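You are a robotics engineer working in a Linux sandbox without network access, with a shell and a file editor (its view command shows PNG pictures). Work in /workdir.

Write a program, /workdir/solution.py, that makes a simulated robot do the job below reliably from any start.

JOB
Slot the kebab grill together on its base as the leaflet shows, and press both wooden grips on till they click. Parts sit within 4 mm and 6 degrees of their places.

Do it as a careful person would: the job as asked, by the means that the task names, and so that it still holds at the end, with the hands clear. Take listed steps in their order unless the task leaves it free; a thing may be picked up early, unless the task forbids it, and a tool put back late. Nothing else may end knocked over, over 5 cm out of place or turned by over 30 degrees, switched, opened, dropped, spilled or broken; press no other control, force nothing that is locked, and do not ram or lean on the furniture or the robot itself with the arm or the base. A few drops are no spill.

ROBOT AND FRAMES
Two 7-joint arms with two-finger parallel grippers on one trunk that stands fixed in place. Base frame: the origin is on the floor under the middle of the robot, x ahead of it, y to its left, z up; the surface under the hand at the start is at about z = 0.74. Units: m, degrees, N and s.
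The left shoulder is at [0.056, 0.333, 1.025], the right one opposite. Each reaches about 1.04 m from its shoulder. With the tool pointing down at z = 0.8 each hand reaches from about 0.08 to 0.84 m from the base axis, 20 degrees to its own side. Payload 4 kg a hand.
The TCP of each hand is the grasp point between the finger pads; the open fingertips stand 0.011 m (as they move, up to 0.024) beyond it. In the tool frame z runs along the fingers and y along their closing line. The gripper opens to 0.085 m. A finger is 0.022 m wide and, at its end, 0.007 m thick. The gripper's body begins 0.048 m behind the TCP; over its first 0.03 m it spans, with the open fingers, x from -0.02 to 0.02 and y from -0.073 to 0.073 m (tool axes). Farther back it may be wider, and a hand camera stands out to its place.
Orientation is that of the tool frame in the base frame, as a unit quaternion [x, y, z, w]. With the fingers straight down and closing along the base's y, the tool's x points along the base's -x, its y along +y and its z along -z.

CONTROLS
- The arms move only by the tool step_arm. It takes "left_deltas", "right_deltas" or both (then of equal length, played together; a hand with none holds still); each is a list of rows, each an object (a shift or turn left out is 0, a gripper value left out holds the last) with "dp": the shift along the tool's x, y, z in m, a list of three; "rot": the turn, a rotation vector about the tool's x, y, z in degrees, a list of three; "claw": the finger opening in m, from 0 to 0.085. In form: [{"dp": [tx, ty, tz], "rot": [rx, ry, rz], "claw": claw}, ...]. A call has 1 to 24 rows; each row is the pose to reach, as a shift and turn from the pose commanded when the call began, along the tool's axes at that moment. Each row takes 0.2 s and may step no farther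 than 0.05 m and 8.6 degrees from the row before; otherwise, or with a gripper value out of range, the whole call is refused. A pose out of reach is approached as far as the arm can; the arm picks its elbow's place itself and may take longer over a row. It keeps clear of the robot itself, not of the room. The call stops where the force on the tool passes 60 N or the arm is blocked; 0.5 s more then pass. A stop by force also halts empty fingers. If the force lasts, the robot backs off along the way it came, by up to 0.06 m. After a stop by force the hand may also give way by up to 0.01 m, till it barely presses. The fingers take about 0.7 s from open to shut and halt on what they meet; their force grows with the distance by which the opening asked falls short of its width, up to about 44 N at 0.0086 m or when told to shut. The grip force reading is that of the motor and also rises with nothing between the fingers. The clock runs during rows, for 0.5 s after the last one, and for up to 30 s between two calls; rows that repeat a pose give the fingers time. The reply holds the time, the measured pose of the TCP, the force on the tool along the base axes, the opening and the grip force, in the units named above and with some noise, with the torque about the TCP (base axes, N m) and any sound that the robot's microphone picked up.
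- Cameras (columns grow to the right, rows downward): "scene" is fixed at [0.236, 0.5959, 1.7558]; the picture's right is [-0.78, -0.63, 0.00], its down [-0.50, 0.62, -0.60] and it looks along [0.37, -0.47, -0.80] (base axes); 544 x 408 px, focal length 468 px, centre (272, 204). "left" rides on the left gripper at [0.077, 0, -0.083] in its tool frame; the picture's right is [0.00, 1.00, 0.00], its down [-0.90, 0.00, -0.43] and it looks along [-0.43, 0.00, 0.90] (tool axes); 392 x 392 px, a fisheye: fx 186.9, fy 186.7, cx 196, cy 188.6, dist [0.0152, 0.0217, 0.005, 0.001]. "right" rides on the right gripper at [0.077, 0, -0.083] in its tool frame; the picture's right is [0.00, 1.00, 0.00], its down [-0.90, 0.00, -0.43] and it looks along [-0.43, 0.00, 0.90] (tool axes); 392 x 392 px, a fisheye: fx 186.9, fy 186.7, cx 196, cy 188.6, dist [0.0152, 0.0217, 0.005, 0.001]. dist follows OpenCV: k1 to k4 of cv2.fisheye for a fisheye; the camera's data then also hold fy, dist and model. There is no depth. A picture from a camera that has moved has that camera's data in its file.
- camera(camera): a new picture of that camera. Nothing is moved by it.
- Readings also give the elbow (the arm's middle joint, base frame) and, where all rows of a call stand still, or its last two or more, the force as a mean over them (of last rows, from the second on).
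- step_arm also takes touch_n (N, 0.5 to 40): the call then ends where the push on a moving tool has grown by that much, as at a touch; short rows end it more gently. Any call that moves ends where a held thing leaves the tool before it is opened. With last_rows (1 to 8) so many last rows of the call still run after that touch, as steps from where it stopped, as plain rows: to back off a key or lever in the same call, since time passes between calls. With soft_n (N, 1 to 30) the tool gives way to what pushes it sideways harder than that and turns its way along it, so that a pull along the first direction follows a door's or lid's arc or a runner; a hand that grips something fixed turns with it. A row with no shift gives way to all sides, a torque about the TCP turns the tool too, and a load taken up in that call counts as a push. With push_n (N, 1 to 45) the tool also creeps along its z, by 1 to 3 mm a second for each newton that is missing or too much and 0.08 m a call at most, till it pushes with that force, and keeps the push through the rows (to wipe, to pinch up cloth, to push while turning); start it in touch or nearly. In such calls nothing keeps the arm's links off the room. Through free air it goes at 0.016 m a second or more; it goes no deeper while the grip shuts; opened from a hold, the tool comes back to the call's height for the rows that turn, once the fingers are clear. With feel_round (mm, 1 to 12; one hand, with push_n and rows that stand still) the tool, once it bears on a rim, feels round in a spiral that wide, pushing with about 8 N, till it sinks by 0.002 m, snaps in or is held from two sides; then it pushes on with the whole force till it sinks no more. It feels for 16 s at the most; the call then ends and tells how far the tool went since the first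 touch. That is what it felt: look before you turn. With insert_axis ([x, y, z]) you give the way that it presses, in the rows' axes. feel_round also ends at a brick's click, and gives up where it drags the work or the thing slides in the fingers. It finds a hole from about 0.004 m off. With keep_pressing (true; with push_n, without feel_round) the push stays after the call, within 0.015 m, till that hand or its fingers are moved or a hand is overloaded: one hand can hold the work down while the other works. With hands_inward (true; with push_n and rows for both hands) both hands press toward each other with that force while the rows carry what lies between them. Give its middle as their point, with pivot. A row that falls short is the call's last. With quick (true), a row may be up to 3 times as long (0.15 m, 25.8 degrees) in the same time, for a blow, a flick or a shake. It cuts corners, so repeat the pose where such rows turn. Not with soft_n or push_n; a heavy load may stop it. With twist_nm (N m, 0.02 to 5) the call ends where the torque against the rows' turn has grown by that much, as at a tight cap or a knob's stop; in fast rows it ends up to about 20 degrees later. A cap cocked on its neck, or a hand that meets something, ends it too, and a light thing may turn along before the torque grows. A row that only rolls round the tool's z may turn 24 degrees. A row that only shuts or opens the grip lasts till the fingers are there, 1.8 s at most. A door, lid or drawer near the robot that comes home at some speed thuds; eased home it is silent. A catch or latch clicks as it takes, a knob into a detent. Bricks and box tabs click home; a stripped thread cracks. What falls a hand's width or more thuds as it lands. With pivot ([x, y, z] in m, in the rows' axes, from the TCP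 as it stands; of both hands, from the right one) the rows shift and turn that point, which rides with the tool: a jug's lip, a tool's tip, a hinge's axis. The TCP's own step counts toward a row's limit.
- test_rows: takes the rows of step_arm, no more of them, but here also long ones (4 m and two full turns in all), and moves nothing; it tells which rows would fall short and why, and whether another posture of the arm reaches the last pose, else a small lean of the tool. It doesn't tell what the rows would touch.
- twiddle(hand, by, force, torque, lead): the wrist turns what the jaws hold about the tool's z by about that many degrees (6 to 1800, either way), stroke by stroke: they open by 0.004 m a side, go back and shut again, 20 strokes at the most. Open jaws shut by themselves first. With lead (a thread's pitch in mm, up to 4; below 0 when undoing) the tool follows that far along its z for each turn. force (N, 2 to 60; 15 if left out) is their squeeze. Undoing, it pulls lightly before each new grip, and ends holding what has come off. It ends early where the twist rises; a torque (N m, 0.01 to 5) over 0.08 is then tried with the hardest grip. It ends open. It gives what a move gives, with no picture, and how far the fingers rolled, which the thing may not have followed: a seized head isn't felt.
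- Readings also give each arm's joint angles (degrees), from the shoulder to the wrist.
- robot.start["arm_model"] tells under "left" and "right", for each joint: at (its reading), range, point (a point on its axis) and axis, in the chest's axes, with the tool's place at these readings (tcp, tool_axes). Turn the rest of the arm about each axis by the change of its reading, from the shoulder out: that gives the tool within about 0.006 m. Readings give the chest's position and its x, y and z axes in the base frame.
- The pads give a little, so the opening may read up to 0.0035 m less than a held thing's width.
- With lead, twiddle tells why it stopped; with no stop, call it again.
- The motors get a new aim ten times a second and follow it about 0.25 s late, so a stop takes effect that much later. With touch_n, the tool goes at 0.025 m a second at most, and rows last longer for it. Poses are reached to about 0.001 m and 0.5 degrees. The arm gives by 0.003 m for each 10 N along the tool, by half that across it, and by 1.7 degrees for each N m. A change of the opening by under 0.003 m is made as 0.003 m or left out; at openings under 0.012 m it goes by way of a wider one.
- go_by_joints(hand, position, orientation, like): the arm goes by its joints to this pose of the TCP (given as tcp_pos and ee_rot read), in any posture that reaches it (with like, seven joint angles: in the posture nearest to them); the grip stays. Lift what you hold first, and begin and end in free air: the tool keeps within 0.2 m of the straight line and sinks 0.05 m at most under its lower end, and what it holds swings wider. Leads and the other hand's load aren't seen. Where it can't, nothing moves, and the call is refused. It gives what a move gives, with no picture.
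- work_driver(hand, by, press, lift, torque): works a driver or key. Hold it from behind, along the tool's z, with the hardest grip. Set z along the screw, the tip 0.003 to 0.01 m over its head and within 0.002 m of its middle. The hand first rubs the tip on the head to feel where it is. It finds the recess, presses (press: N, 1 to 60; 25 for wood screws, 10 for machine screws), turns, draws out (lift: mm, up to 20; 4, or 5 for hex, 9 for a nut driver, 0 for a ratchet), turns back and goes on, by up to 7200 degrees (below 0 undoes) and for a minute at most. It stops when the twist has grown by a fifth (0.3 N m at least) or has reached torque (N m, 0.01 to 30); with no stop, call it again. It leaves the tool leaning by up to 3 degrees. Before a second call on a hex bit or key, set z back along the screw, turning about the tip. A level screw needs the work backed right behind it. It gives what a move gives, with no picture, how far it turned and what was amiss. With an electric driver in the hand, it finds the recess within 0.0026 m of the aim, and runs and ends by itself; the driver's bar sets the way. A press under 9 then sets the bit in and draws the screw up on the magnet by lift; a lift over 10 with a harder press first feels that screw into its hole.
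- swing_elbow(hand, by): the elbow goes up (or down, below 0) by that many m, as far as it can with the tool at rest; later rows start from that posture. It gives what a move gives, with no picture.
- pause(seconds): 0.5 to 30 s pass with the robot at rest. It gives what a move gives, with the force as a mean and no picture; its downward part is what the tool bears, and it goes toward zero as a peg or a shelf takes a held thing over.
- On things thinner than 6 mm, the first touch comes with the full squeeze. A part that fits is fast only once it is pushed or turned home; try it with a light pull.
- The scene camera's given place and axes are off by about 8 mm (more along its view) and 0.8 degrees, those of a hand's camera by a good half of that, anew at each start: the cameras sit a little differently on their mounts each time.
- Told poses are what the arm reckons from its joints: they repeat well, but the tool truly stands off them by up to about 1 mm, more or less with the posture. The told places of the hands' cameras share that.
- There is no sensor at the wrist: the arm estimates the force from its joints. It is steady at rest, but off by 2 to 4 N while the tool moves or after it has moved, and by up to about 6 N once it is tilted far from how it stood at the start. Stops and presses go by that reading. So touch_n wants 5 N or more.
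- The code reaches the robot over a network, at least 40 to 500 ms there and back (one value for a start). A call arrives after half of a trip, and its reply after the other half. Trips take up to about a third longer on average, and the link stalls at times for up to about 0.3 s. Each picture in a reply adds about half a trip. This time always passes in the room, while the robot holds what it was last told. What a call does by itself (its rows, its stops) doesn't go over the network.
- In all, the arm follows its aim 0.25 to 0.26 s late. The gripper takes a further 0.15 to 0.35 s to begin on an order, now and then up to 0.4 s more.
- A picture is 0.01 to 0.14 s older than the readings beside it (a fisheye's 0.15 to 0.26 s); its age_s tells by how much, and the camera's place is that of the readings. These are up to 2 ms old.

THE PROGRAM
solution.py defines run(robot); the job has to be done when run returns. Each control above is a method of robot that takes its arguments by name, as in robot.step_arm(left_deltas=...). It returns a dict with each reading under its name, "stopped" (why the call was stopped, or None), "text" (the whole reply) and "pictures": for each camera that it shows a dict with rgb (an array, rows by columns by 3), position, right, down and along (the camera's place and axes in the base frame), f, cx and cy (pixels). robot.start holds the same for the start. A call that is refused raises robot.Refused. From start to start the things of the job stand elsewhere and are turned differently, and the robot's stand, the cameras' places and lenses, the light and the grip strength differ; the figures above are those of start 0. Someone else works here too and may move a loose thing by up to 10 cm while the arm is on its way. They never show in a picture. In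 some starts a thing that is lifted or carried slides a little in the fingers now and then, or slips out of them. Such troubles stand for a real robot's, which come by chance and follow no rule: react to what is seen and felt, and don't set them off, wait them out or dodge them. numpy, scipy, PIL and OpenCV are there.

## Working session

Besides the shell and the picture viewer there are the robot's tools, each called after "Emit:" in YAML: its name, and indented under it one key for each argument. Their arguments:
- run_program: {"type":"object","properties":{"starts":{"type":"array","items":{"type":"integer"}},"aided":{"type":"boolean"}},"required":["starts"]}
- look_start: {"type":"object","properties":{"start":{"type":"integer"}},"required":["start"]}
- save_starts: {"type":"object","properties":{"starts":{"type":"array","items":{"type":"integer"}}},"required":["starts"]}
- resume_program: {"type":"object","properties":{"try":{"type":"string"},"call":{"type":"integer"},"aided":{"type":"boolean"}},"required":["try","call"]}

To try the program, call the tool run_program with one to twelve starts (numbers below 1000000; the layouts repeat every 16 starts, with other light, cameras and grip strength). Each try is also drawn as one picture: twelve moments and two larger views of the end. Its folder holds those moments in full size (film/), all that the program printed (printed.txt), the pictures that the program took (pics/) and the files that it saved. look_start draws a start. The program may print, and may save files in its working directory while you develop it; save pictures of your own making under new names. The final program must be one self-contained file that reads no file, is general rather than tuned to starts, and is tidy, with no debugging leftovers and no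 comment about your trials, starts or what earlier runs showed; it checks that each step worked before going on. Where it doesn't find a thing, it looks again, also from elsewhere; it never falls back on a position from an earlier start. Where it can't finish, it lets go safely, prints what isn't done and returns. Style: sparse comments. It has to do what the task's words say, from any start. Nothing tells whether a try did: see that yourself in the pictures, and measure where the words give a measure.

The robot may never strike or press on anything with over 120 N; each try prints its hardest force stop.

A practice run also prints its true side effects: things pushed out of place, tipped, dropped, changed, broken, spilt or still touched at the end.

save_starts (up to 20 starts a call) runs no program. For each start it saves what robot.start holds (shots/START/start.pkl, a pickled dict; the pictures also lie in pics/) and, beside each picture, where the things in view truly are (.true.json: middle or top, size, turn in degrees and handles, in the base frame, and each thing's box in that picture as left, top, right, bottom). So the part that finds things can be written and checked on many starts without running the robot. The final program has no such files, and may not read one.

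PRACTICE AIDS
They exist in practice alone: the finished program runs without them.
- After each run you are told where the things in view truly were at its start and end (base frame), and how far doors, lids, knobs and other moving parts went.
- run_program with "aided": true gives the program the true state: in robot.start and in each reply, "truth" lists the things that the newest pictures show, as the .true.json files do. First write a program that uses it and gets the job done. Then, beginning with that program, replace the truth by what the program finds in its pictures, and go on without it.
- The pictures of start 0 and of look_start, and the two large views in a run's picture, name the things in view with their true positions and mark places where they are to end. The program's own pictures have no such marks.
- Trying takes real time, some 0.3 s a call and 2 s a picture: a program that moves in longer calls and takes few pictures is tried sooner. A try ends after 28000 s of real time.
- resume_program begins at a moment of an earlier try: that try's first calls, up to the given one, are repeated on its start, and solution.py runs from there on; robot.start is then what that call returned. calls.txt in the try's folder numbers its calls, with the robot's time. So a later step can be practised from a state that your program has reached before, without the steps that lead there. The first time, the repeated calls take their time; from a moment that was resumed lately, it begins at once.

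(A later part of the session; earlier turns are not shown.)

```bash
cd /workdir; cat src/a_geom.py src/b_shapes.py src/c_sight.py
```

```text
"""Builds the slot-together kebab grill: end plates, side plates, charcoal plate, grid, grips."""
import collections
import contextlib
import functools
import itertools
import math

import cv2
import numpy as np
from numpy.linalg import norm
from scipy.spatial import KDTree
from scipy.spatial.transform import Rotation

TABLE = 0.74
X, Y, Z = np.eye(3)
MM = 0.001


def rv(v):
    return cv2.Rodrigues(np.radians(np.asarray(v, float)))[0]


def rz(deg):
    return rv(deg * Z)


def rotvec(R):
    return Rotation.from_matrix(R).as_rotvec(degrees=True)


def wrap(a, period=360.0):
    return (a + period / 2) % period - period / 2


def heading(v):
    return math.degrees(math.atan2(v[1], v[0]))


def angle(a, b):
    return math.degrees(math.atan2(norm(np.cross(a, b)), a @ b))


def at(p, z):
    return np.array([p[0], p[1], z])


def lattice(*axes):
    return np.stack(np.meshgrid(*axes, indexing='ij'), -1).reshape(-1, len(axes)).astype(float)


class Pose:
    def __init__(self, t=(0, 0, 0), R=np.eye(3)):
        self.t, self.R = np.array(t, float), np.array(R, float)

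    def __mul__(self, other):
        return Pose(self(other.t), self.R @ other.R)

    def __call__(self, points):
        return np.asarray(points) @ self.R.T + self.t

    def inv(self):
        return Pose(-self.R.T @ self.t, self.R.T)

    def shifted(self, d):
        return Pose(self.t + d, self.R)

    def near(self, other, shift, turn, level=False):
        d = (other.t - self.t)[:2 if level else 3]
        return norm(d) < shift and norm(rotvec(self.R.T @ other.R)) < turn

    @property
    def yaw(self):
        return heading(self.R[:, 0])

    @property
    def tilt(self):
        return angle(self.R[:, 2], Z)


def flat(x, y, z, yaw=0.0):
    return Pose([x, y, z], rz(yaw))


HALF_TURN = flat(0, 0, 0, 180)


# Shapes, in mm. Each part stands on z = 0 as it is fitted, and the fingers close along its y.

def mirrored(half):
    return list(half) + [(-u, v) for u, v in half[::-1]]


def rectangle(u0, u1, v0, v1):
    return [(u0, v0), (u1, v0), (u1, v1), (u0, v1)]


def circle(u, v, r, n=12):
    return [(u + r * math.cos(a), v + r * math.sin(a)) for a in np.arange(n) * 2 * math.pi / n]


class Prism:
    def __init__(self, outline, axis, lo, hi):
        self.outline, self.axis = np.array(outline, float) * MM, axis
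        self.lo, self.hi = lo * MM, hi * MM
        a, b = (np.insert(self.outline, axis, end, 1) for end in (self.lo, self.hi))
        u, v = self.outline.T
        d = np.roll(self.outline, -1, 0) - self.outline
        out = d[:, ::-1] * [1, -1] * np.sign(u @ np.roll(v, -1) - v @ np.roll(u, -1))
        side = np.insert(out / norm(out, axis=1, keepdims=True), axis, 0, 1)
        cap = np.tile(np.eye(3)[axis], (len(a), 1))
        # Each edge: its two ends and the normals of the two faces that meet in it.
        self.edges = np.concatenate([np.stack(e, 1) for e in (
            (a, np.roll(a, -1, 0), -cap, side), (b, np.roll(b, -1, 0), cap, side),
            (a, b, np.roll(side, 1, 0), side))])
        self.corners = np.concatenate([a, b])

    def blocks(self, eye, points):
        """Which of the sight lines from eye to points pass through the prism."""
        k, d = self.axis, points - eye
        with np.errstate(divide='ignore', invalid='ignore'):
            ta, tb = (self.lo - eye[k]) / d[:, k], (self.hi - eye[k]) / d[:, k]
            t0 = np.maximum(np.minimum(ta, tb), 0)
            t1 = np.minimum(np.maximum(ta, tb), 1 - 0.7 * MM / norm(d, axis=1))
            d = np.delete(d, k, 1)[:, None]
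            a = self.outline - np.delete(eye, k)
            e = np.roll(a, -1, 0) - a
            det = d[..., 0] * e[:, 1] - d[..., 1] * e[:, 0]
            t = (a[:, 0] * e[:, 1] - a[:, 1] * e[:, 0]) / det
            s = (a[:, 0] * d[..., 1] - a[:, 1] * d[..., 0]) / det
            beyond = (s >= 0) & (s < 1) & (t > t0[:, None])
            return (t0 < t1) & ((beyond.sum(1) % 2 == 1) | (beyond & (t < t1[:, None])).any(1))


def block(x0, x1, y0, y1, z0, z1):
    return Prism(rectangle(x0, x1, y0, y1), 2, z0, z1)


def hues(rgb):
    r, g, b = np.moveaxis(np.log(np.maximum(rgb, 0) + 0.02), -1, 0)
    return np.stack([g, r - g, b - g], -1)


class Shape:
    """Prisms and wires give the outline, the solids hide what lies behind, and the boxes keep the hands off.
    colour is relative to the table's and shows at the spots; tolerance is its spread in log hues."""

    def __init__(self, name, prisms, colour=(), tolerance=(), spots=(), solids=None, boxes=None, wires=()):
        self.name, self.colour, self.tolerance = name, np.array(colour), np.array(tolerance)
        self.spots = np.array(spots) * MM
        wires = np.pad(np.reshape(wires, (-1, 2, 3)) * MM, ((0, 0), (0, 2), (0, 0)))  # edges without faces
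        self.edges = np.concatenate([p.edges for p in prisms] + [wires])
        self.solids = prisms if solids is None else solids
        self.boxes = [(p.corners.min(0), p.corners.max(0)) for p in boxes or self.solids or prisms]
        self.rim = np.concatenate([p.corners for p in boxes or prisms])
        self.lo, self.hi = self.rim.min(0), self.rim.max(0)
        self.middle, self.size = (self.lo + self.hi) / 2, norm(self.hi - self.lo)
        self.hull = lattice(*(np.linspace(a, b, int((b - a) / 0.02) + 2) for a, b in zip(self.lo, self.hi)))

    def likeness(self, hue):
        return np.exp(-0.5 * (((hue - hues(self.colour)) / self.tolerance) ** 2).sum(-1))

    def distance(self, points):
        return np.min([norm(np.maximum(lo - points, points - hi).clip(0), axis=1) for lo, hi in self.boxes], 0)


WIRE = 3.5 * MM
BASE = Shape('base', [block(-149.7, 149.7, -89.4, 89.4, 6.5, 30)], (0.28, 0.3, 0.35), (0.6, 0.12, 0.12),
             lattice((-135, -60, 60, 135), (-30, 30), [20]), solids=[block(-149, 149, -89, 89, 6.5, 12)]
             + [block(-149.7, 149.7, y, y + 2.1, 6.5, 30) for y in (-89.4, 87.3)]
             + [block(x, x + 2.4, -89.4, 89.4, 6.5, 30) for x in (-149.7, 147.3)])
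END = Shape('end plate', [Prism(mirrored([
    (36, 22), (42, 0), (86, 0), (86, 107), (79, 114), (71, 114), (67, 110), (67, 80), (63, 80), (63, 110),
    (59, 114), (45, 114), (36, 134), (25, 134), (25, 150)]), 1, -1.5, 1.5)], (0.24, 0.24, 0.27), (0.8, 0.14, 0.13),
    [*lattice((-76, 76), [0], (12, 55, 100)), *lattice((-45, 45), [0], (35, 102)), *lattice((-15, 15), [0], (65, 140))],
    boxes=[block(-x, x, -1.5, 1.5, 0, z) for x, z in ((86, 114), (40, 134), (25, 150))])
END_EDGE = MM * np.insert(mirrored([(12, 22), (39, 11), (55, 0), (80, 0), (86, 22), (86, 50), (86, 78), (84, 109),
                                    (55, 114), (40, 126), (18, 150), (0, 87), (20, 87)]), 1, 0, 1)
SIDE = Shape('side plate', [Prism(mirrored([
    (109, 0), (112.8, 4), (112.8, 40), (117.2, 40), (117.2, 4), (121, 0), (133, 0), (140, 7), (140, 73),
    (133, 80)]), 1, -1.5, 1.5)], (0.58, 0.26, 0.23), (0.9, 0.36, 0.22),
    lattice((-129, -95, -35, 35, 95, 129), [0], (14, 45, 70)))
VENTS = MM * lattice(range(-90, 91, 30), [0], [29])
COAL = Shape('charcoal plate', [block(-111, 111, -60, 60, 0, 3)], (0.64, 0.64, 0.68), (0.5, 0.08, 0.07),
             lattice((-100, -45, 45, 100), (-50, 50), [3]),
             boxes=[block(-111, 111, -60, 60, 0, 3), block(-30, 30, -2, 2, 0, 42)])
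GRID = Shape('wire grid', [Prism(circle(x, 32.5, 6.5), 1, -18, 18) for x in (-76.6, 76.6)], (0.46, 0.37, 0.35),
             (0.55, 0.15, 0.15), lattice((-77, 77), (-9, 9), [32.5]),
             boxes=[block(-80, 80, -108, 108, 0, 7)] + [block(x, x + 13, -25, 25, 0, 39) for x in (-83, 70)],
             wires=[lattice((-76, 76), [26.35 * k], [5.5]) for k in range(-4, 5)]
             + [lattice([x], (-106, 106), [1.9]) for x in (-56.5, 56.5)])
GRIP = Shape('wooden grip', [Prism(mirrored([(11, 0), (11, 22), (9.8, 24.8), (7, 26)]), 0, -37.5, 37.5)],
             (0.45, 0.33, 0.3), (0.6, 0.18, 0.17), lattice((-28, -10, 10, 28), [0], [13]))
RACK = Shape('rack', [block(x, x + 30, -112, 112, 0, 12) for x in (-75, 45)]
             + [block(-45, 45, y, y + 20, 0, 12) for y in (-70, 50)]
             + [block(x, x + 30, y - 10, y + 10, 0, 39) for x in (-75, 45) for y in (-96, -32, 32, 96)], solids=[])

# Places in the frame of the base, in the leaflet's order.
PLACES = {END: [flat(x * MM, 0, 12 * MM, 90) for x in (-115, 115)],
          SIDE: [flat(0, y * MM, 52 * MM) for y in (-65, 65)],
          COAL: [flat(0, 0, 55 * MM)],
          GRID: [flat(0, 0, 128.3 * MM, 90)],
          GRIP: [flat(x * MM, 0, 147 * MM, 90) for x in (-115, 115)]}


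def fingertip(gap):
    """How far the fingertips stand beyond the TCP at this opening."""
    return math.sqrt(0.057 ** 2 - (gap / 2 - 0.0051) ** 2) - 0.032


def hand_hulls(gap):
    """The gripper as convex pieces in the tool frame."""
    h, tip = gap / 2 / MM, fingertip(gap) / MM
    pieces = [lattice((-20, 20), (-35, 35), (-48, -70)), lattice((-38, 38), (-42, 42), (-72, -160)),
              lattice((-46, 46), (-46, 46), (-160, -350))]
    for s in ([1, 1, 1], [1, -1, 1]):
        pieces.append(s * np.concatenate([lattice((-11, 11), (h, h + 8), [tip]),
                                          lattice((-13, 13), (h, h + 15), [tip - 45])]))
        pieces.append(s * np.concatenate([lattice((-20, 20), (h, h + 22), [tip - 42]),
                                          lattice((-20, 20), (5, 58 + 0.35 * h), (-60, -100))]))
    return [p * MM for p in pieces] + [lattice((40, 105), (-22, 22), (-75, -125)) * MM]


@functools.lru_cache(None)
def hand_points(gap):
    mix = np.linspace(0, 1, 7)[:, None, None, None]
    return [np.unique((p[:, None] * mix + p * (1 - mix)).reshape(-1, 3).round(4), axis=0) for p in hand_hulls(gap)]


# Cameras and model fitting

CAMERA_AXES = np.array([[0, -0.9026, -0.4305], [1, 0, 0], [0, -0.4305, 0.9026]])
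CAMERA = Pose([0.077, 0, -0.083], CAMERA_AXES / norm(CAMERA_AXES, axis=0))


class Link:
    """A pose that a fit may vary; slack is its spread along (mm) and about (degrees) its own axes."""

    def __init__(self, pose, slack=(0,) * 6):
        self.prior, self.pose = pose, pose
        self.sigma = np.array(slack, float) * [MM, MM, MM, 1, 1, 1]
        self.x = np.zeros(6)

    def renew(self, pose, slack=(0,) * 6):
        self.__init__(pose, slack)

    def set(self, x):
        self.x = x
        d = x * self.sigma
        self.pose = self.prior * Pose(d[:3], rv(d[3:]))


def frames(chain):
    return list(itertools.accumulate((link.pose for link in chain), Pose.__mul__))


class Body:
    def __init__(self, shape, *chain, tumbled=False):
        self.shape, self.chain, self.tumbled = shape, chain, tumbled
        self.seen = self.matched = self.rating = 0

    @property
    def pose(self):
        return frames(self.chain)[-1]

    @property
    def score(self):
        return self.matched / (self.seen + 4)

    def distance(self, points):
        return self.shape.distance(self.pose.inv()(points))


def sample(image, uv):
    uv = np.asarray(uv, np.float32)
    return cv2.remap(image, uv[..., 0], uv[..., 1], cv2.INTER_LINEAR)


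def nearest_peak(s, response, reach):
    peak = np.zeros(response.shape, bool)
    peak[:, 1:-1] = (response[:, 1:-1] >= response[:, :-2]) & (response[:, 1:-1] > response[:, 2:])
    k = np.argmax(response * peak * (abs(s) <= reach) * np.exp(-0.5 * (s / reach) ** 2), 1)
    i = np.arange(len(k))
    near = np.clip(k[:, None] + np.arange(-4, 5), 0, len(s) - 1)
    weight = np.maximum(response[i[:, None], near] - 0.75 * response[i, k][:, None], 0) + 1e-9
    return (weight * s[near]).sum(1) / weight.sum(1), response[i, k] * peak[i, k]


class View:
    """One picture of a hand camera. hands lists (tool pose, opening), the camera's own hand first."""

    def __init__(self, picture, mount, hands):
        self.lens = picture['f'], picture['fy'], picture['cx'] - 0.5, picture['cy'] - 0.5, picture['dist']
        axes = np.stack([picture['right'], picture['down'], picture['along']], 1)
        told = Pose(picture['position'], Rotation.from_matrix(axes).as_matrix())
        self.tool = Link(told * CAMERA.inv(), (0.6, 0.6, 0.6, 0.12, 0.12, 0.12))
        self.chain = self.tool, mount
        rgb = np.asarray(picture['rgb'], np.float32)
        self.clear = self.unblocked(rgb.shape[:2], hands)
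        self.image = cv2.GaussianBlur(rgb, (0, 0), 0.6)
        self.image /= self.table_colour()

    @property
    def pose(self):
        return frames(self.chain)[-1]

    def project(self, points):
        fx, fy, cx, cy, k = self.lens
        q = self.pose.inv()(points)
        r = np.hypot(q[..., 0], q[..., 1]) + 1e-12
        a = np.arctan2(r, q[..., 2])
        b = np.minimum(a, 1.4) ** 2
        scale = a * (1 + b * (k[0] + b * (k[1] + b * (k[2] + b * k[3])))) / r
        return np.stack([fx * q[..., 0] * scale + cx, fy * q[..., 1] * scale + cy], -1)

    def cover(self, mask, points, value):
        points = points[self.pose.inv()(points)[..., 2] > 0.005]
        if len(points) > 2:
            cv2.fillConvexPoly(mask, cv2.convexHull(self.project(points).astype(np.int32)), value)

    def unblocked(self, size, hands):
        mask = np.zeros(size, np.uint8)
        for n, (tool, gap) in enumerate(hands):
            for hull in hand_points(round(gap, 3))[:None if n else -1]:
                self.cover(mask, tool(hull), 1)
        rows, columns = np.indices(size)
        mask[np.hypot(columns - self.lens[2], rows - self.lens[3]) > 208] = 1
        mask[[0, -1]] = mask[:, [0, -1]] = 1
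        return 1 - cv2.dilate(mask, np.ones((9, 9))).astype(np.float32)

    def shows(self, uv):
        return sample(self.clear, uv.reshape(1, -1, 2)).reshape(uv.shape[:-1]) > 0.99

    def table_colour(self):
        uv = self.project(lattice(np.arange(0.42, 0.85, 0.01), np.arange(-0.5, 0.5, 0.01), [TABLE]))
        colours = sample(self.image, uv[None])[0][self.shows(uv)]
        if len(colours) < 50:
            colours = self.image[self.clear > 0]
        light = colours.sum(1)
        return np.median(colours[light > 0.8 * np.percentile(light, 85)], 0)

    def colour(self, body):
        """A tumbled body catches the light in its own way, so its colour is read off the picture."""
        if not body.tumbled:
            return body.shape.colour
        uv = self.project(body.pose(body.shape.spots))
        colours = sample(self.image, uv[None])[0]
        colours = colours[self.shows(uv) & (body.shape.likeness(hues(colours)) > 0.3)]
        return np.median(colours, 0) if len(colours) > 2 else body.shape.colour

    def hidden(self, points, bodies):
        out = np.zeros(len(points), bool)
        for body in bodies:
            back = body.pose.inv()
            eye, local = back(self.pose.t), back(points)
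            for solid in body.shape.solids:
                out |= solid.blocks(eye, local)
        return out

    def outline(self, body, bodies):
        """Points on the body's visible outline (its own frame), their pixels, outward normals and wire widths."""
        pose = body.pose
        a, b, n1, n2 = body.shape.edges.transpose(1, 0, 2)
        sight = a - pose.inv()(self.pose.t)
        rim, wire = ((sight * n1).sum(1) < 0) != ((sight * n2).sum(1) < 0), ~n1.any(1)
        pixels = np.minimum(norm(self.project(pose(a)) - self.project(pose(b)), axis=1), 400)
        count = np.diff(np.floor(np.cumsum(pixels * (rim / 3 + wire / 12))), prepend=0).astype(int)
        i = np.repeat(np.arange(len(a)), count)
        if not len(i):
            return [i] * 4
        part = (np.arange(len(i)) - (np.cumsum(count) - count)[i] + 1) / (count[i] + 1)
        points = a[i] + part[:, None] * (b - a)[i]
        uv = self.project(pose(points))
        along = self.project(pose(points + 1e-4 * (b - a)[i])) - uv
        normal = along[:, ::-1] * [1, -1] / (norm(along, axis=1, keepdims=True) + 1e-15)
        outward = self.project(pose(points + 1e-5 * (n1 + n2)[i])) - uv
        normal *= np.copysign(1, (outward * normal).sum(1))[:, None]
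        width = wire[i] * WIRE * self.lens[0] / norm(pose(points) - self.pose.t, axis=1)
        keep = self.shows(uv) & ~self.hidden(pose(points), bodies)
        return points[keep], uv[keep], normal[keep], width[keep]

    def profile(self, uv, normal, offsets):
        line, across = uv[:, None] + offsets[..., None] * normal[:, None], (normal[:, ::-1] * [1, -1])[:, None]
        return sum(sample(self.image, line + k * across) for k in (-1, 0, 1)) / 3

    def find_edges(self, uv, normal, reach, body):
        """Along each normal: offset, strength and full contrast of the step from the body to the background."""
        s = np.arange(-reach - 1, reach + 3.01, 0.25)
        profile, colour = self.profile(uv, normal, s), self.colour(body)
        contrast = profile[:, -3:].mean(1) - colour
        bleed = 0.25 * contrast.mean(1) / (contrast + 2 * colour).mean(1)  # light spreads into the dark side
        if body.tumbled and body.shape is SIDE:  # its hue tells it from its own shadow
            profile, contrast = (2 * (c - c.mean(-1, keepdims=True)) for c in (profile, contrast))
        size = norm(contrast, axis=1)
        step = ((profile[:, 6:] - profile[:, :-6]) * contrast[:, None]).sum(2) / (size[:, None] + 1e-6)
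        offset, strength = nearest_peak(s[3:-3], step, reach)
        return offset + bleed, strength, size

    def find_wires(self, uv, normal, reach, width):
        """The same for thin lines, which may be lighter or darker than what lies on both sides."""
        s, width = np.arange(-reach - 1, reach + 1.01, 0.25), width[:, None]
        left, right = (self.profile(uv, normal, s + k * (width / 2 + 1.5)) for k in (-1, 1))
        inside = [self.profile(uv, normal, s + k * width) - (left + right) / 2 for k in (-0.3, 0, 0.3)]
        ridge = norm(inside, axis=3).mean(0) - norm(left - right, axis=2) / 2
        return *nearest_peak(s, ridge, reach), np.ones(len(uv))


def fit(views, bodies, others=(), reaches=(6, 4, 2.5, 2)):
    """Moves all links of the views and bodies till the outlines lie on the pictures' edges."""
    links = [k for k in dict.fromkeys(k for o in (*views, *bodies) for k in o.chain) if k.sigma.any()]
    column = {k: slice(6 * i, 6 * i + 6) for i, k in enumerate(links)}
    for reach in reaches:
        matches = []
        for body in bodies:
            body.seen = body.matched = 0
            for view in views:
                points, uv, normal, width = view.outline(body, [*bodies, *others])
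                if len(points):
                    found = view.find_edges(uv, normal, reach, body)
                    if width.any():
                        found = np.where(width > 0, view.find_wires(uv, normal, reach, width), found)
                    offset, strength, contrast = found
                    ok = (strength > 0.045) & (contrast > 0.15)
                    body.seen += (contrast > 0.15).sum()
                    body.matched += (ok & (abs(offset) < 1)).sum()
                    matches.append((view, body, points[ok], (uv + offset[:, None] * normal)[ok], normal[ok],
                                    np.minimum(strength[ok] / 0.2, 1)))
        for _ in range(3):
            H, g = np.eye(6 * len(links)), np.concatenate([k.x for k in links])
            for view, body, points, target, normal, weight in matches:
                P = body.pose(points)
                uv = view.project(P)
                error = ((uv - target) * normal).sum(1)
                slope = ((view.project(P + 1e-5 * np.eye(3)[:, None]) - uv) * normal).sum(2).T / 1e-5
                J = np.zeros((len(P), len(g)))
                for sign, chain in ((1, body.chain), (-1, view.chain)):
                    for link, frame in zip(chain, frames(chain)):
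                        if link in column:
                            turn = np.radians(np.cross(P - frame.t, slope))
                            J[:, column[link]] += sign * np.hstack([slope @ frame.R, turn @ frame.R]) * link.sigma
                w = weight / (1 + (error / max(reach / 5, 0.4)) ** 2) / 0.6 ** 2
                H += J.T @ (J * w[:, None])
                g += J.T @ (w * error)
            step = np.linalg.solve(H, g)
            for link in links:
                link.set(link.x - step[column[link]])
```

```bash
cd /workdir; cat src/d_search.py src/f_bench.py
```

```text
# Searching the pictures

CELL = 0.004


def look_up(image, uv):
    u, v = np.moveaxis(np.clip(np.rint(uv), 0, len(image) - 1).astype(int), -1, 0)
    return image[v, u]


def colour_map(view, shape, others):
    """How well each pixel shows the part's colour, and which pixels no known body accounts for."""
    hue, free = hues(view.image), view.clear.copy()
    like = shape.likeness(hue)
    for body in (body for body in others if body.shape.solids):
        aside = np.ones_like(free)
        for solid in body.shape.solids:
            view.cover(aside, body.pose(np.linspace(solid.edges[:, 0], solid.edges[:, 1], 5)), 0)
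        free *= np.maximum(aside, like > body.shape.likeness(hue) + 0.4)
    return free * cv2.dilate(like, np.ones((3, 3))), free


def edge_map(view):
    light = np.log(cv2.GaussianBlur(view.image.mean(2), (0, 0), 1) + 0.1)
    edges = np.clip(norm(np.gradient(light), axis=0) / 0.025 - 0.8, 0, 1)
    return view.clear * cv2.blur(cv2.dilate(edges, np.ones((3, 3))), (5, 5)), view.clear


def vote(views, maps, points):
    """For each point, the mean of the maps over the views in which it counts."""
    total, count = 0.06, 0.2
    for view, (value, weight) in zip(views, maps):
        uv = view.project(points)
        total, count = total + look_up(value, uv), count + look_up(weight, uv)
    return total / count


def edge_match(views, shape, R, t, tumbled=False, blur=2.5):
    """For many poses: how well the outline lies on steps of colour."""
    a, b, n1, n2 = shape.edges.transpose(1, 0, 2)
    length = norm(b - a, axis=1)
    count = (length / (shape.size / 14)).round().astype(int)
    count = np.maximum(count, length > 0.012)
    i = np.repeat(np.arange(len(a)), count)
    part = (np.arange(len(i)) - (np.cumsum(count) - count)[i] + 0.5) / count[i]
    points, along, n1, n2 = a[i] + part[:, None] * (b - a)[i], (b - a)[i], n1[i], n2[i]
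    total = seen = whole = 0
    for view in views:
        sight = points - np.einsum('nji,nj->ni', R, view.pose.t - t)[:, None]
        n, m = np.nonzero(((sight * n1).sum(2) < 0) != ((sight * n2).sum(2) < 0))
        out = np.cross(along[m], sight[n, m])
        extent = norm(out, axis=1) / norm(sight[n, m], axis=1) ** 2 / count[i][m]
        out *= (np.sign((out * (n1 + n2)[m]).sum(1)) * norm(sight[n, m], axis=1) / norm(out, axis=1))[:, None]
        inner, outer = (view.project(np.einsum('nij,nj->ni', R[n], points[m] + out * k / view.lens[0]) + t[n])
                        for k in (-0.7 * blur, blur))
        clear = look_up(view.clear, outer) * look_up(view.clear, inner) * extent
        inner, outer = look_up(view.image, inner), look_up(view.image, outer)
        contrast = norm(outer - shape.colour, axis=1)
        step = np.where(tumbled & (contrast < 0.5), norm(outer - inner, axis=1),
                        ((outer - inner) * (outer - shape.colour)).sum(1) / (contrast + 0.05))
        total = total + np.bincount(n, np.clip(step / (0.1 + 0.5 * contrast), 0, 1) * clear, len(t))
        seen, whole = seen + np.bincount(n, clear, len(t)), whole + np.bincount(n, extent, len(t))
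    return total / (np.maximum(seen, (2 if tumbled else 0.6) * whole / len(views)) + 1e-9)


def resting(shape, tip=0, spin=0, floor=0):
    """The pose in which the part, turned about its x and y, has its lowest corner so many mm over the table."""
    R = rv(tip * X) @ rv(spin * Y)
    return Pose(at(-R @ shape.middle, TABLE + floor * MM - (shape.rim @ R[2]).min()), R)


def tumbles(shape, step, floors):
    """Poses with every side up, so many degrees apart."""
    return [resting(shape, tip, spin, floor) for tip in range(-90, 91, step) for floor in floors
            for spin in np.linspace(0, 360, 1 + int(360 / step * math.cos(math.radians(tip))), endpoint=False)]


def loosen(body, shift, turn):
    """Lets the next fit move a body that far: over the table, or every way if it has tumbled."""
    pose = body.pose
    up = abs(pose.R[2]) > 0.7
    lean = 2 if body.shape in (END, SIDE) else 0.2
    slack = [shift] * 3 + [turn] * 3 if body.tumbled else [*np.where(up, 0.4, shift), *np.where(up, turn, lean)]
    body.chain[0].renew(pose, slack)
    return body


def likely_poses(signs, shape, rests, region, possible):
    """Turns, places and matches of the poses at which the part's points show their signs best."""
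    @functools.cache
    def layer(sign, k):
        return sign(lattice(xs, ys, [k * CELL])).reshape(len(xs), -1).astype(np.float32)

    def mean(sign, points):
        cells = np.rint(points / CELL).astype(int) + [margin, margin, 0]
        return sum(layer(sign, k)[i:i + nx:stride, j:j + ny:stride] for i, j, k in cells.tolist()).ravel() / len(cells)

    margin, stride = math.ceil(shape.size / 2 / CELL), 1 + (shape.size > 0.1)
    xs, ys = (np.arange(a - margin * CELL, b + margin * CELL, CELL) for a, b in region)
    nx, ny = len(xs) - 2 * margin, len(ys) - 2 * margin
    places = lattice(xs[margin:margin + nx:stride], ys[margin:margin + ny:stride], [0])
    found = []
    for rest, yaw in itertools.product(rests, np.arange(0, 180, min(12, 1.4 / shape.size))):
        pose = flat(0, 0, 0, yaw) * rest
        match = math.prod(mean(sign, pose(points)) for sign, points in signs)
        best = np.flatnonzero(match > 0.4 ** len(signs))
        best = best[np.argsort(-match[best])[:max(600 // len(rests), 8)]]
        found.append((np.tile(pose.R, (len(best), 1, 1)), places[best] + pose.t, match[best]))
    R, t, match = map(np.concatenate, zip(*found))
    best = np.argsort(-match * possible(R, t))[:20000]
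    return R[best], t[best], match[best] * possible(R[best], t[best])


def room(points, bodies):
    return min([body.distance(points).min() for body in bodies] + [1.0])


def search(views, shape, rests, region, others, tumbled=False):
    """The best fit of a part that rests in one of these ways, turned anyhow, within the spans of x and y."""
    def possible(R, t):
        """Which poses are not inside another body, and rest on the table or over something that can bear them."""
        middle, lowest = t + R @ shape.spots.mean(0), t[:, 2] + (R[:, 2] @ shape.rim.T).min(1)
        solid = [body for body in others if body.shape is not RACK or shape not in (END, SIDE)]
        under = np.column_stack([middle[:, :2], lowest])
        borne = np.any([lowest < TABLE + 0.02] + [body.distance(under) < shape.size / 4 for body in others], 0)
        return borne * math.prod(body.distance(middle) > 0 for body in solid)

    dark = tumbled and shape is END  # it may lie on the base, which has its colour
    masks = [body for body in others if not dark or body.shape is not BASE]
    tint = functools.partial(vote, views, [colour_map(view, shape, masks) for view in views])
    signs = [(tint, shape.spots)]
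    if dark:
        signs.append((functools.partial(vote, views, [edge_map(view) for view in views]), END_EDGE))
    R, t, match = likely_poses(signs, shape, rests, region, possible)
    if not len(t):
        return None
    quality = match ** 0.5 * np.concatenate(
        [edge_match(views, shape, R[k:k + 2000], t[k:k + 2000], tumbled) for k in range(0, len(t), 2000)])
    middles = t + R @ shape.middle
    bodies = []
    for _ in range(40 if tumbled else 6):
        k = np.argmax(quality)
        alike = abs((R * R[k]).sum(1)).min(1) > (0.99 if tumbled else 0.96)
        quality[alike & (norm(middles - middles[k], axis=1) < 0.012)] = 0
        body = loosen(Body(shape, Link(Pose(t[k], R[k])), tumbled=tumbled), 10, 6)
        refit(views, [body], others, reaches=(6, 6, 4, 4, 2.5, 2) if tumbled else (6, 4, 2.5, 2))
        whole = [len(view.outline(body, [body])[0]) for view in views]
        in_view = min(1, 4 * body.seen / (sum(whole) + 1), 1 if not tumbled else sum(whole) / (2 * max(whole) + 1))
        body.rating = body.score * min(1, 0.3 + tint(body.pose(shape.spots)).mean() / 0.7) * in_view
        points = body.pose(shape.hull)
        touches = min(abs(points[:, 2].min() - TABLE), room(points, others)) < 0.02
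        if touches and possible(body.pose.R[None], body.pose.t[None])[0]:
            bodies.append(body)
    return max(bodies, key=lambda body: body.rating, default=None)


def refit(views, bodies, others=(), **options):
    """A fit that leaves the views' own links as they were."""
    links = {link: link.x for view in views for link in view.chain}
    fit(views, bodies, others, **options)
    for link, x in links.items():
        link.set(x)


# What is where

AREA = (0.26, 0.92), (-0.6, 0.6)
STATIONS = (0.56, 0.27, 1.08, 0, 20), (0.5, 0.22, 1.0, 100, 5), (0.45, 0.06, 1.0, 10, 25), (0.62, 0.18, 1.0, -130, 0)
RESTS = {BASE: [resting(BASE, floor=6.5)], COAL: [resting(COAL)], SIDE: [resting(SIDE, floor=12)],
         END: [resting(END, floor=12)], GRIP: [resting(GRIP, 90)], GRID: [resting(GRID)]}
# The heights in mm at which a fallen part may come to rest.
FLOORS = {END: (0, 14, 28, 42, 90), SIDE: (0, 14, 28, 42, 52, 90), COAL: (0, 14, 28, 55, 80, 105, 130),
          GRID: range(0, 150, 12), GRIP: (0, 6, 14, 26, 40, 58, 122, 135, 148)}
# How far a fitted part can be off its place: mm along and degrees about its own axes.
PLAY = {END: (0.8, 0.4, 0.2, 1.5, 0.1, 0.2), SIDE: (0.6, 0.5, 0.3, 0.5, 0.15, 0.3), COAL: (1.5, 2, 0.4, 0.5, 0.5, 1),
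        GRID: (3, 3, 0.5, 0.5, 0.5, 1.5), GRIP: (1, 2, 1, 2, 1, 0.5)}
BRACED = 0.5, 0.2, 0.2, 0.2, 0.1, 0.2
TURNS = Pose(), HALF_TURN


def fixed(shape, pose):
    return Body(shape, Link(pose))


def centre(body):
    return body.pose(body.shape.middle)


def around(point, distance):
    return [(k - distance, k + distance) for k in point[:2]]


def hand(tool, gap):
    return tool(np.concatenate(hand_points(round(gap, 3))))


def hand_room(tool, gap, bodies):
    points = hand(tool, gap)
    return room(points, bodies) if points[:, 2].min() > TABLE - 0.003 else 0.0


def footing(part):
    """The frame in which a part's holds are given; for a grip, that of the face on which it lies."""
    if part.shape is not GRIP:
        return part.pose
    R = max((part.pose.R @ rv(turn) for turn in (0 * X, 90 * X, 180 * X, -90 * X, 90 * Y, -90 * Y)), key=lambda R: R[2, 2])
    if not part.tumbled:
        return flat(*centre(part)[:2], TABLE, heading(R[:, 0]))
    return Pose(centre(part) + R[:, 2] * ((part.pose(GRIP.rim) - centre(part)) @ R[:, 2]).min(), R)


def on_end(grip):
    return abs(footing(grip).R[:, 2] @ grip.pose.R[:, 0]) > 0.7


def darkness(views, pose, line, across):
    """The evidence, for or against, of a dark line on a grip in the views that face it."""
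    total = 0.0
    for view in views:
        sight = pose.inv()(view.pose.t) - line.mean(0)
        facing = np.cross(X, across) @ sight / norm(sight)
        uv = view.project(pose(line + np.arange(-3.5, 3.6, 0.5)[:, None, None] * MM * across))
        if facing > 0.3 and view.shows(uv).all():
            light = np.median(np.log(sample(view.image, uv).sum(2) + 0.05), 1)
            dip = (np.minimum(light[:5], light[10:]) - light[5:10]).max()
            total += (min(dip, 0.3) - 0.08) * min(1, 0.15 * facing / norm(sight)) ** 2
    return total


def rolled_right(views, grip, others):
    """Of the four ways a grip can rest on a long face, the one that shows its seam and slot where they are."""
    x = np.arange(-22, 23, 4) * MM
    lines = [(lattice(x, [0.011], [0.016]), -Z), (lattice(x, [-0.011], [0.016]), Z), (lattice(x, [0], [0]), -Y)]
    bodies = []
    for roll in (0, 90, 180, 270):
        pose = footing(grip) * resting(GRIP, roll).shifted(-TABLE * Z)
        body = loosen(Body(GRIP, Link(pose), tumbled=grip.tumbled), 3, 2)
        refit(views, [body], others)
        body.rating = (0.3 * body.score + sum(darkness(views, body.pose, *line) for line in lines)
                       + 0.03 * grip.pose.near(pose, 0.01, 20))
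        bodies.append(body)
    return max(bodies, key=lambda body: body.rating)


def right_way_up(views, plate):
    """A side plate's outline is much the same upside down; its row of holes tells which it is."""
    def holed(pose):
        total = 0.0
        for view in views:
            uv = view.project(pose(VENTS + np.array([0, -0.012, 0.012])[:, None, None] * X))
            hole, *metal = sample(view.image, uv)
            total += norm(hole - metal, axis=2).min(0).clip(0, 0.2) @ view.shows(uv).all(0)
        return total

    plate.chain[0].renew(max(plate.pose, plate.pose * Pose(SIDE.hi[2] * Z, rv(180 * X)), key=holed))


class Bench:
    """The two arms and what their cameras know of the table."""

    def __init__(self, robot):
        readings = dict(robot.start)
        self.robot = robot
        self.arms = [Arm(robot, readings, name) for name in ('left', 'right')]
        self.base, self.fitted, self.loose, self.unclicked = None, {}, [], []
        self.furniture, self.doubtful, self.ground = [], [], None

    def other(self, arm):
        return self.arms[arm is self.arms[0]]

    @property
    def grill(self):
        return [self.base, *self.fitted.values()]

    def besides(self, *bodies):
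        return [body for body in (*self.grill, *self.loose, *self.furniture) if body and body not in bodies]

    def vacant(self, shape):
        return [place for place in PLACES[shape] if place not in self.fitted]

    def lying(self, shape):
        return [part for part in self.loose if part.shape is shape]

    def enter(self, shape, place):
        self.fitted[place] = Body(shape, self.base.chain[0], Link(place, PLAY[shape]))
        for socket in PLACES[END] * (shape is SIDE):
            self.fitted[socket].chain[1].renew(socket, BRACED)
        return self.fitted[place]

    def look(self, arm):
        picture = self.robot.camera(camera=arm.name)['pictures'][arm.name]
        return View(picture, arm.mount, [(a.pose, a.gap) for a in (arm, self.other(arm))])

    def tour(self, number):
        """Pictures of the whole table, each time from other spots."""
        views, aside = [], 0.06 * (number > 0) * rz(140 * number) @ X
        for arm in self.arms:
            self.other(arm).park()
            for x, y, z, head, lean in STATIONS:
                arm.travel(Pose(aside + [x, y * arm.side, z], aim(head * arm.side, lean)), claw=0.0)
                views.append(self.look(arm))
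        self.arms[-1].park()
        return views

    def find(self, shape, views, others, region=AREA):
        part = search(views, shape, RESTS[shape], region, others)
        return part if part and part.rating > 0.55 else None

    def find_fallen(self, shape, views, region):
        part = self.find(shape, views, self.besides())
        if part and part.rating > 0.8:
            return part
        rests = tumbles(shape, 30 if shape is GRIP else 12, FLOORS[shape])
        region = np.clip(region, self.ground.min(0).T - [[0.04], [0.1]], self.ground.max(0).T + 0.2)
        fallen = search(views, shape, rests, region, self.besides(), tumbled=True)
        if fallen and shape is SIDE:
            right_way_up(views, fallen)
        return fallen if fallen and fallen.rating > (part.rating + 0.08 if part else 0.6) else part

    def gather(self, views, *shapes):
        for shape in shapes:
            part = self.find(shape, views, self.besides())
            if not part:
                raise Trouble(f'the {shape.name} is not to be seen')
            self.loose.append(part)

    def survey(self, views):
        """Finds the base and all parts as they are laid out, and corrects the cameras' mounts."""
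        self.base, self.loose, self.furniture = self.find(BASE, views, []), [], []
        if not self.base:
            raise Trouble('the base is not to be seen')
        fit(views, [self.base], reaches=(10, 7, 5, 3, 2))
        self.gather(views, SIDE, SIDE, END, END)
        middle = np.mean([centre(plate) for plate in self.loose], 0)
        self.furniture = [fixed(RACK, flat(*middle[:2], TABLE, self.loose[0].pose.yaw))]
        self.gather(views, GRID, COAL, GRIP, GRIP)
        for _ in range(2):
            fit(views, [self.base, *self.loose], reaches=(10, 7, 5, 4, 3, 2))
        for arm in self.arms:
            arm.mount.renew(arm.mount.pose)
        corners = np.concatenate([body.pose(body.shape.rim) for body in self.besides()])
        self.ground = cv2.convexHull(corners[:, :2].astype(np.float32))

    def review(self, views, region):
        """Keeps the parts that are still where they were and searches for the others."""
        self.locate(self.base, views)
        self.fitted = {place: part for place, part in self.fitted.items() if part.score > 0.3 or part.seen < 40}
        self.loose = [part for part in self.loose if part not in self.doubtful and self.track(part, views) > 0.55]
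        for shape in PLACES:
            for _ in range(len(self.vacant(shape)) - len(self.lying(shape))):
                part = self.find_fallen(shape, views, region)
                if not part:
                    break
                homes = [place for place in self.vacant(shape) for turn in TURNS
                         if part.pose.near(self.base.pose * place * turn, 0.003, 3)]
                if homes:
                    self.enter(shape, homes[0])
                    self.unclicked += homes[:shape is GRIP]
                else:
                    self.loose.append(part)
                    self.doubtful.append(part)

    def track(self, part, views, held=()):
        """Refits a part near its known pose and tells how well it matches there."""
        loosen(part, 4, 2)
        bodies = self.grill if part is self.base else [part]
        refit(views, bodies, [*self.besides(*bodies), *held])
        return part.score

    def locate(self, part, views):
        """Corrects a part's pose; if it has been moved, finds it round about."""
        score = self.track(part, views)
        if score < 0.7:
            others = self.besides(*self.grill) if part is self.base else self.besides(part)
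            found = self.find(part.shape, views, others, around(centre(part), 0.15))
            if found and found.rating > score + 0.15:
                turn = HALF_TURN if part is self.base and found.pose.R[:, 0] @ part.pose.R[:, 0] < 0 else Pose()
                part.chain[0].renew(found.pose * turn)
                part.tumbled = False
                self.track(part, views)
            elif score < 0.45:
                raise Trouble(f'the {part.shape.name} is not where it was')
```

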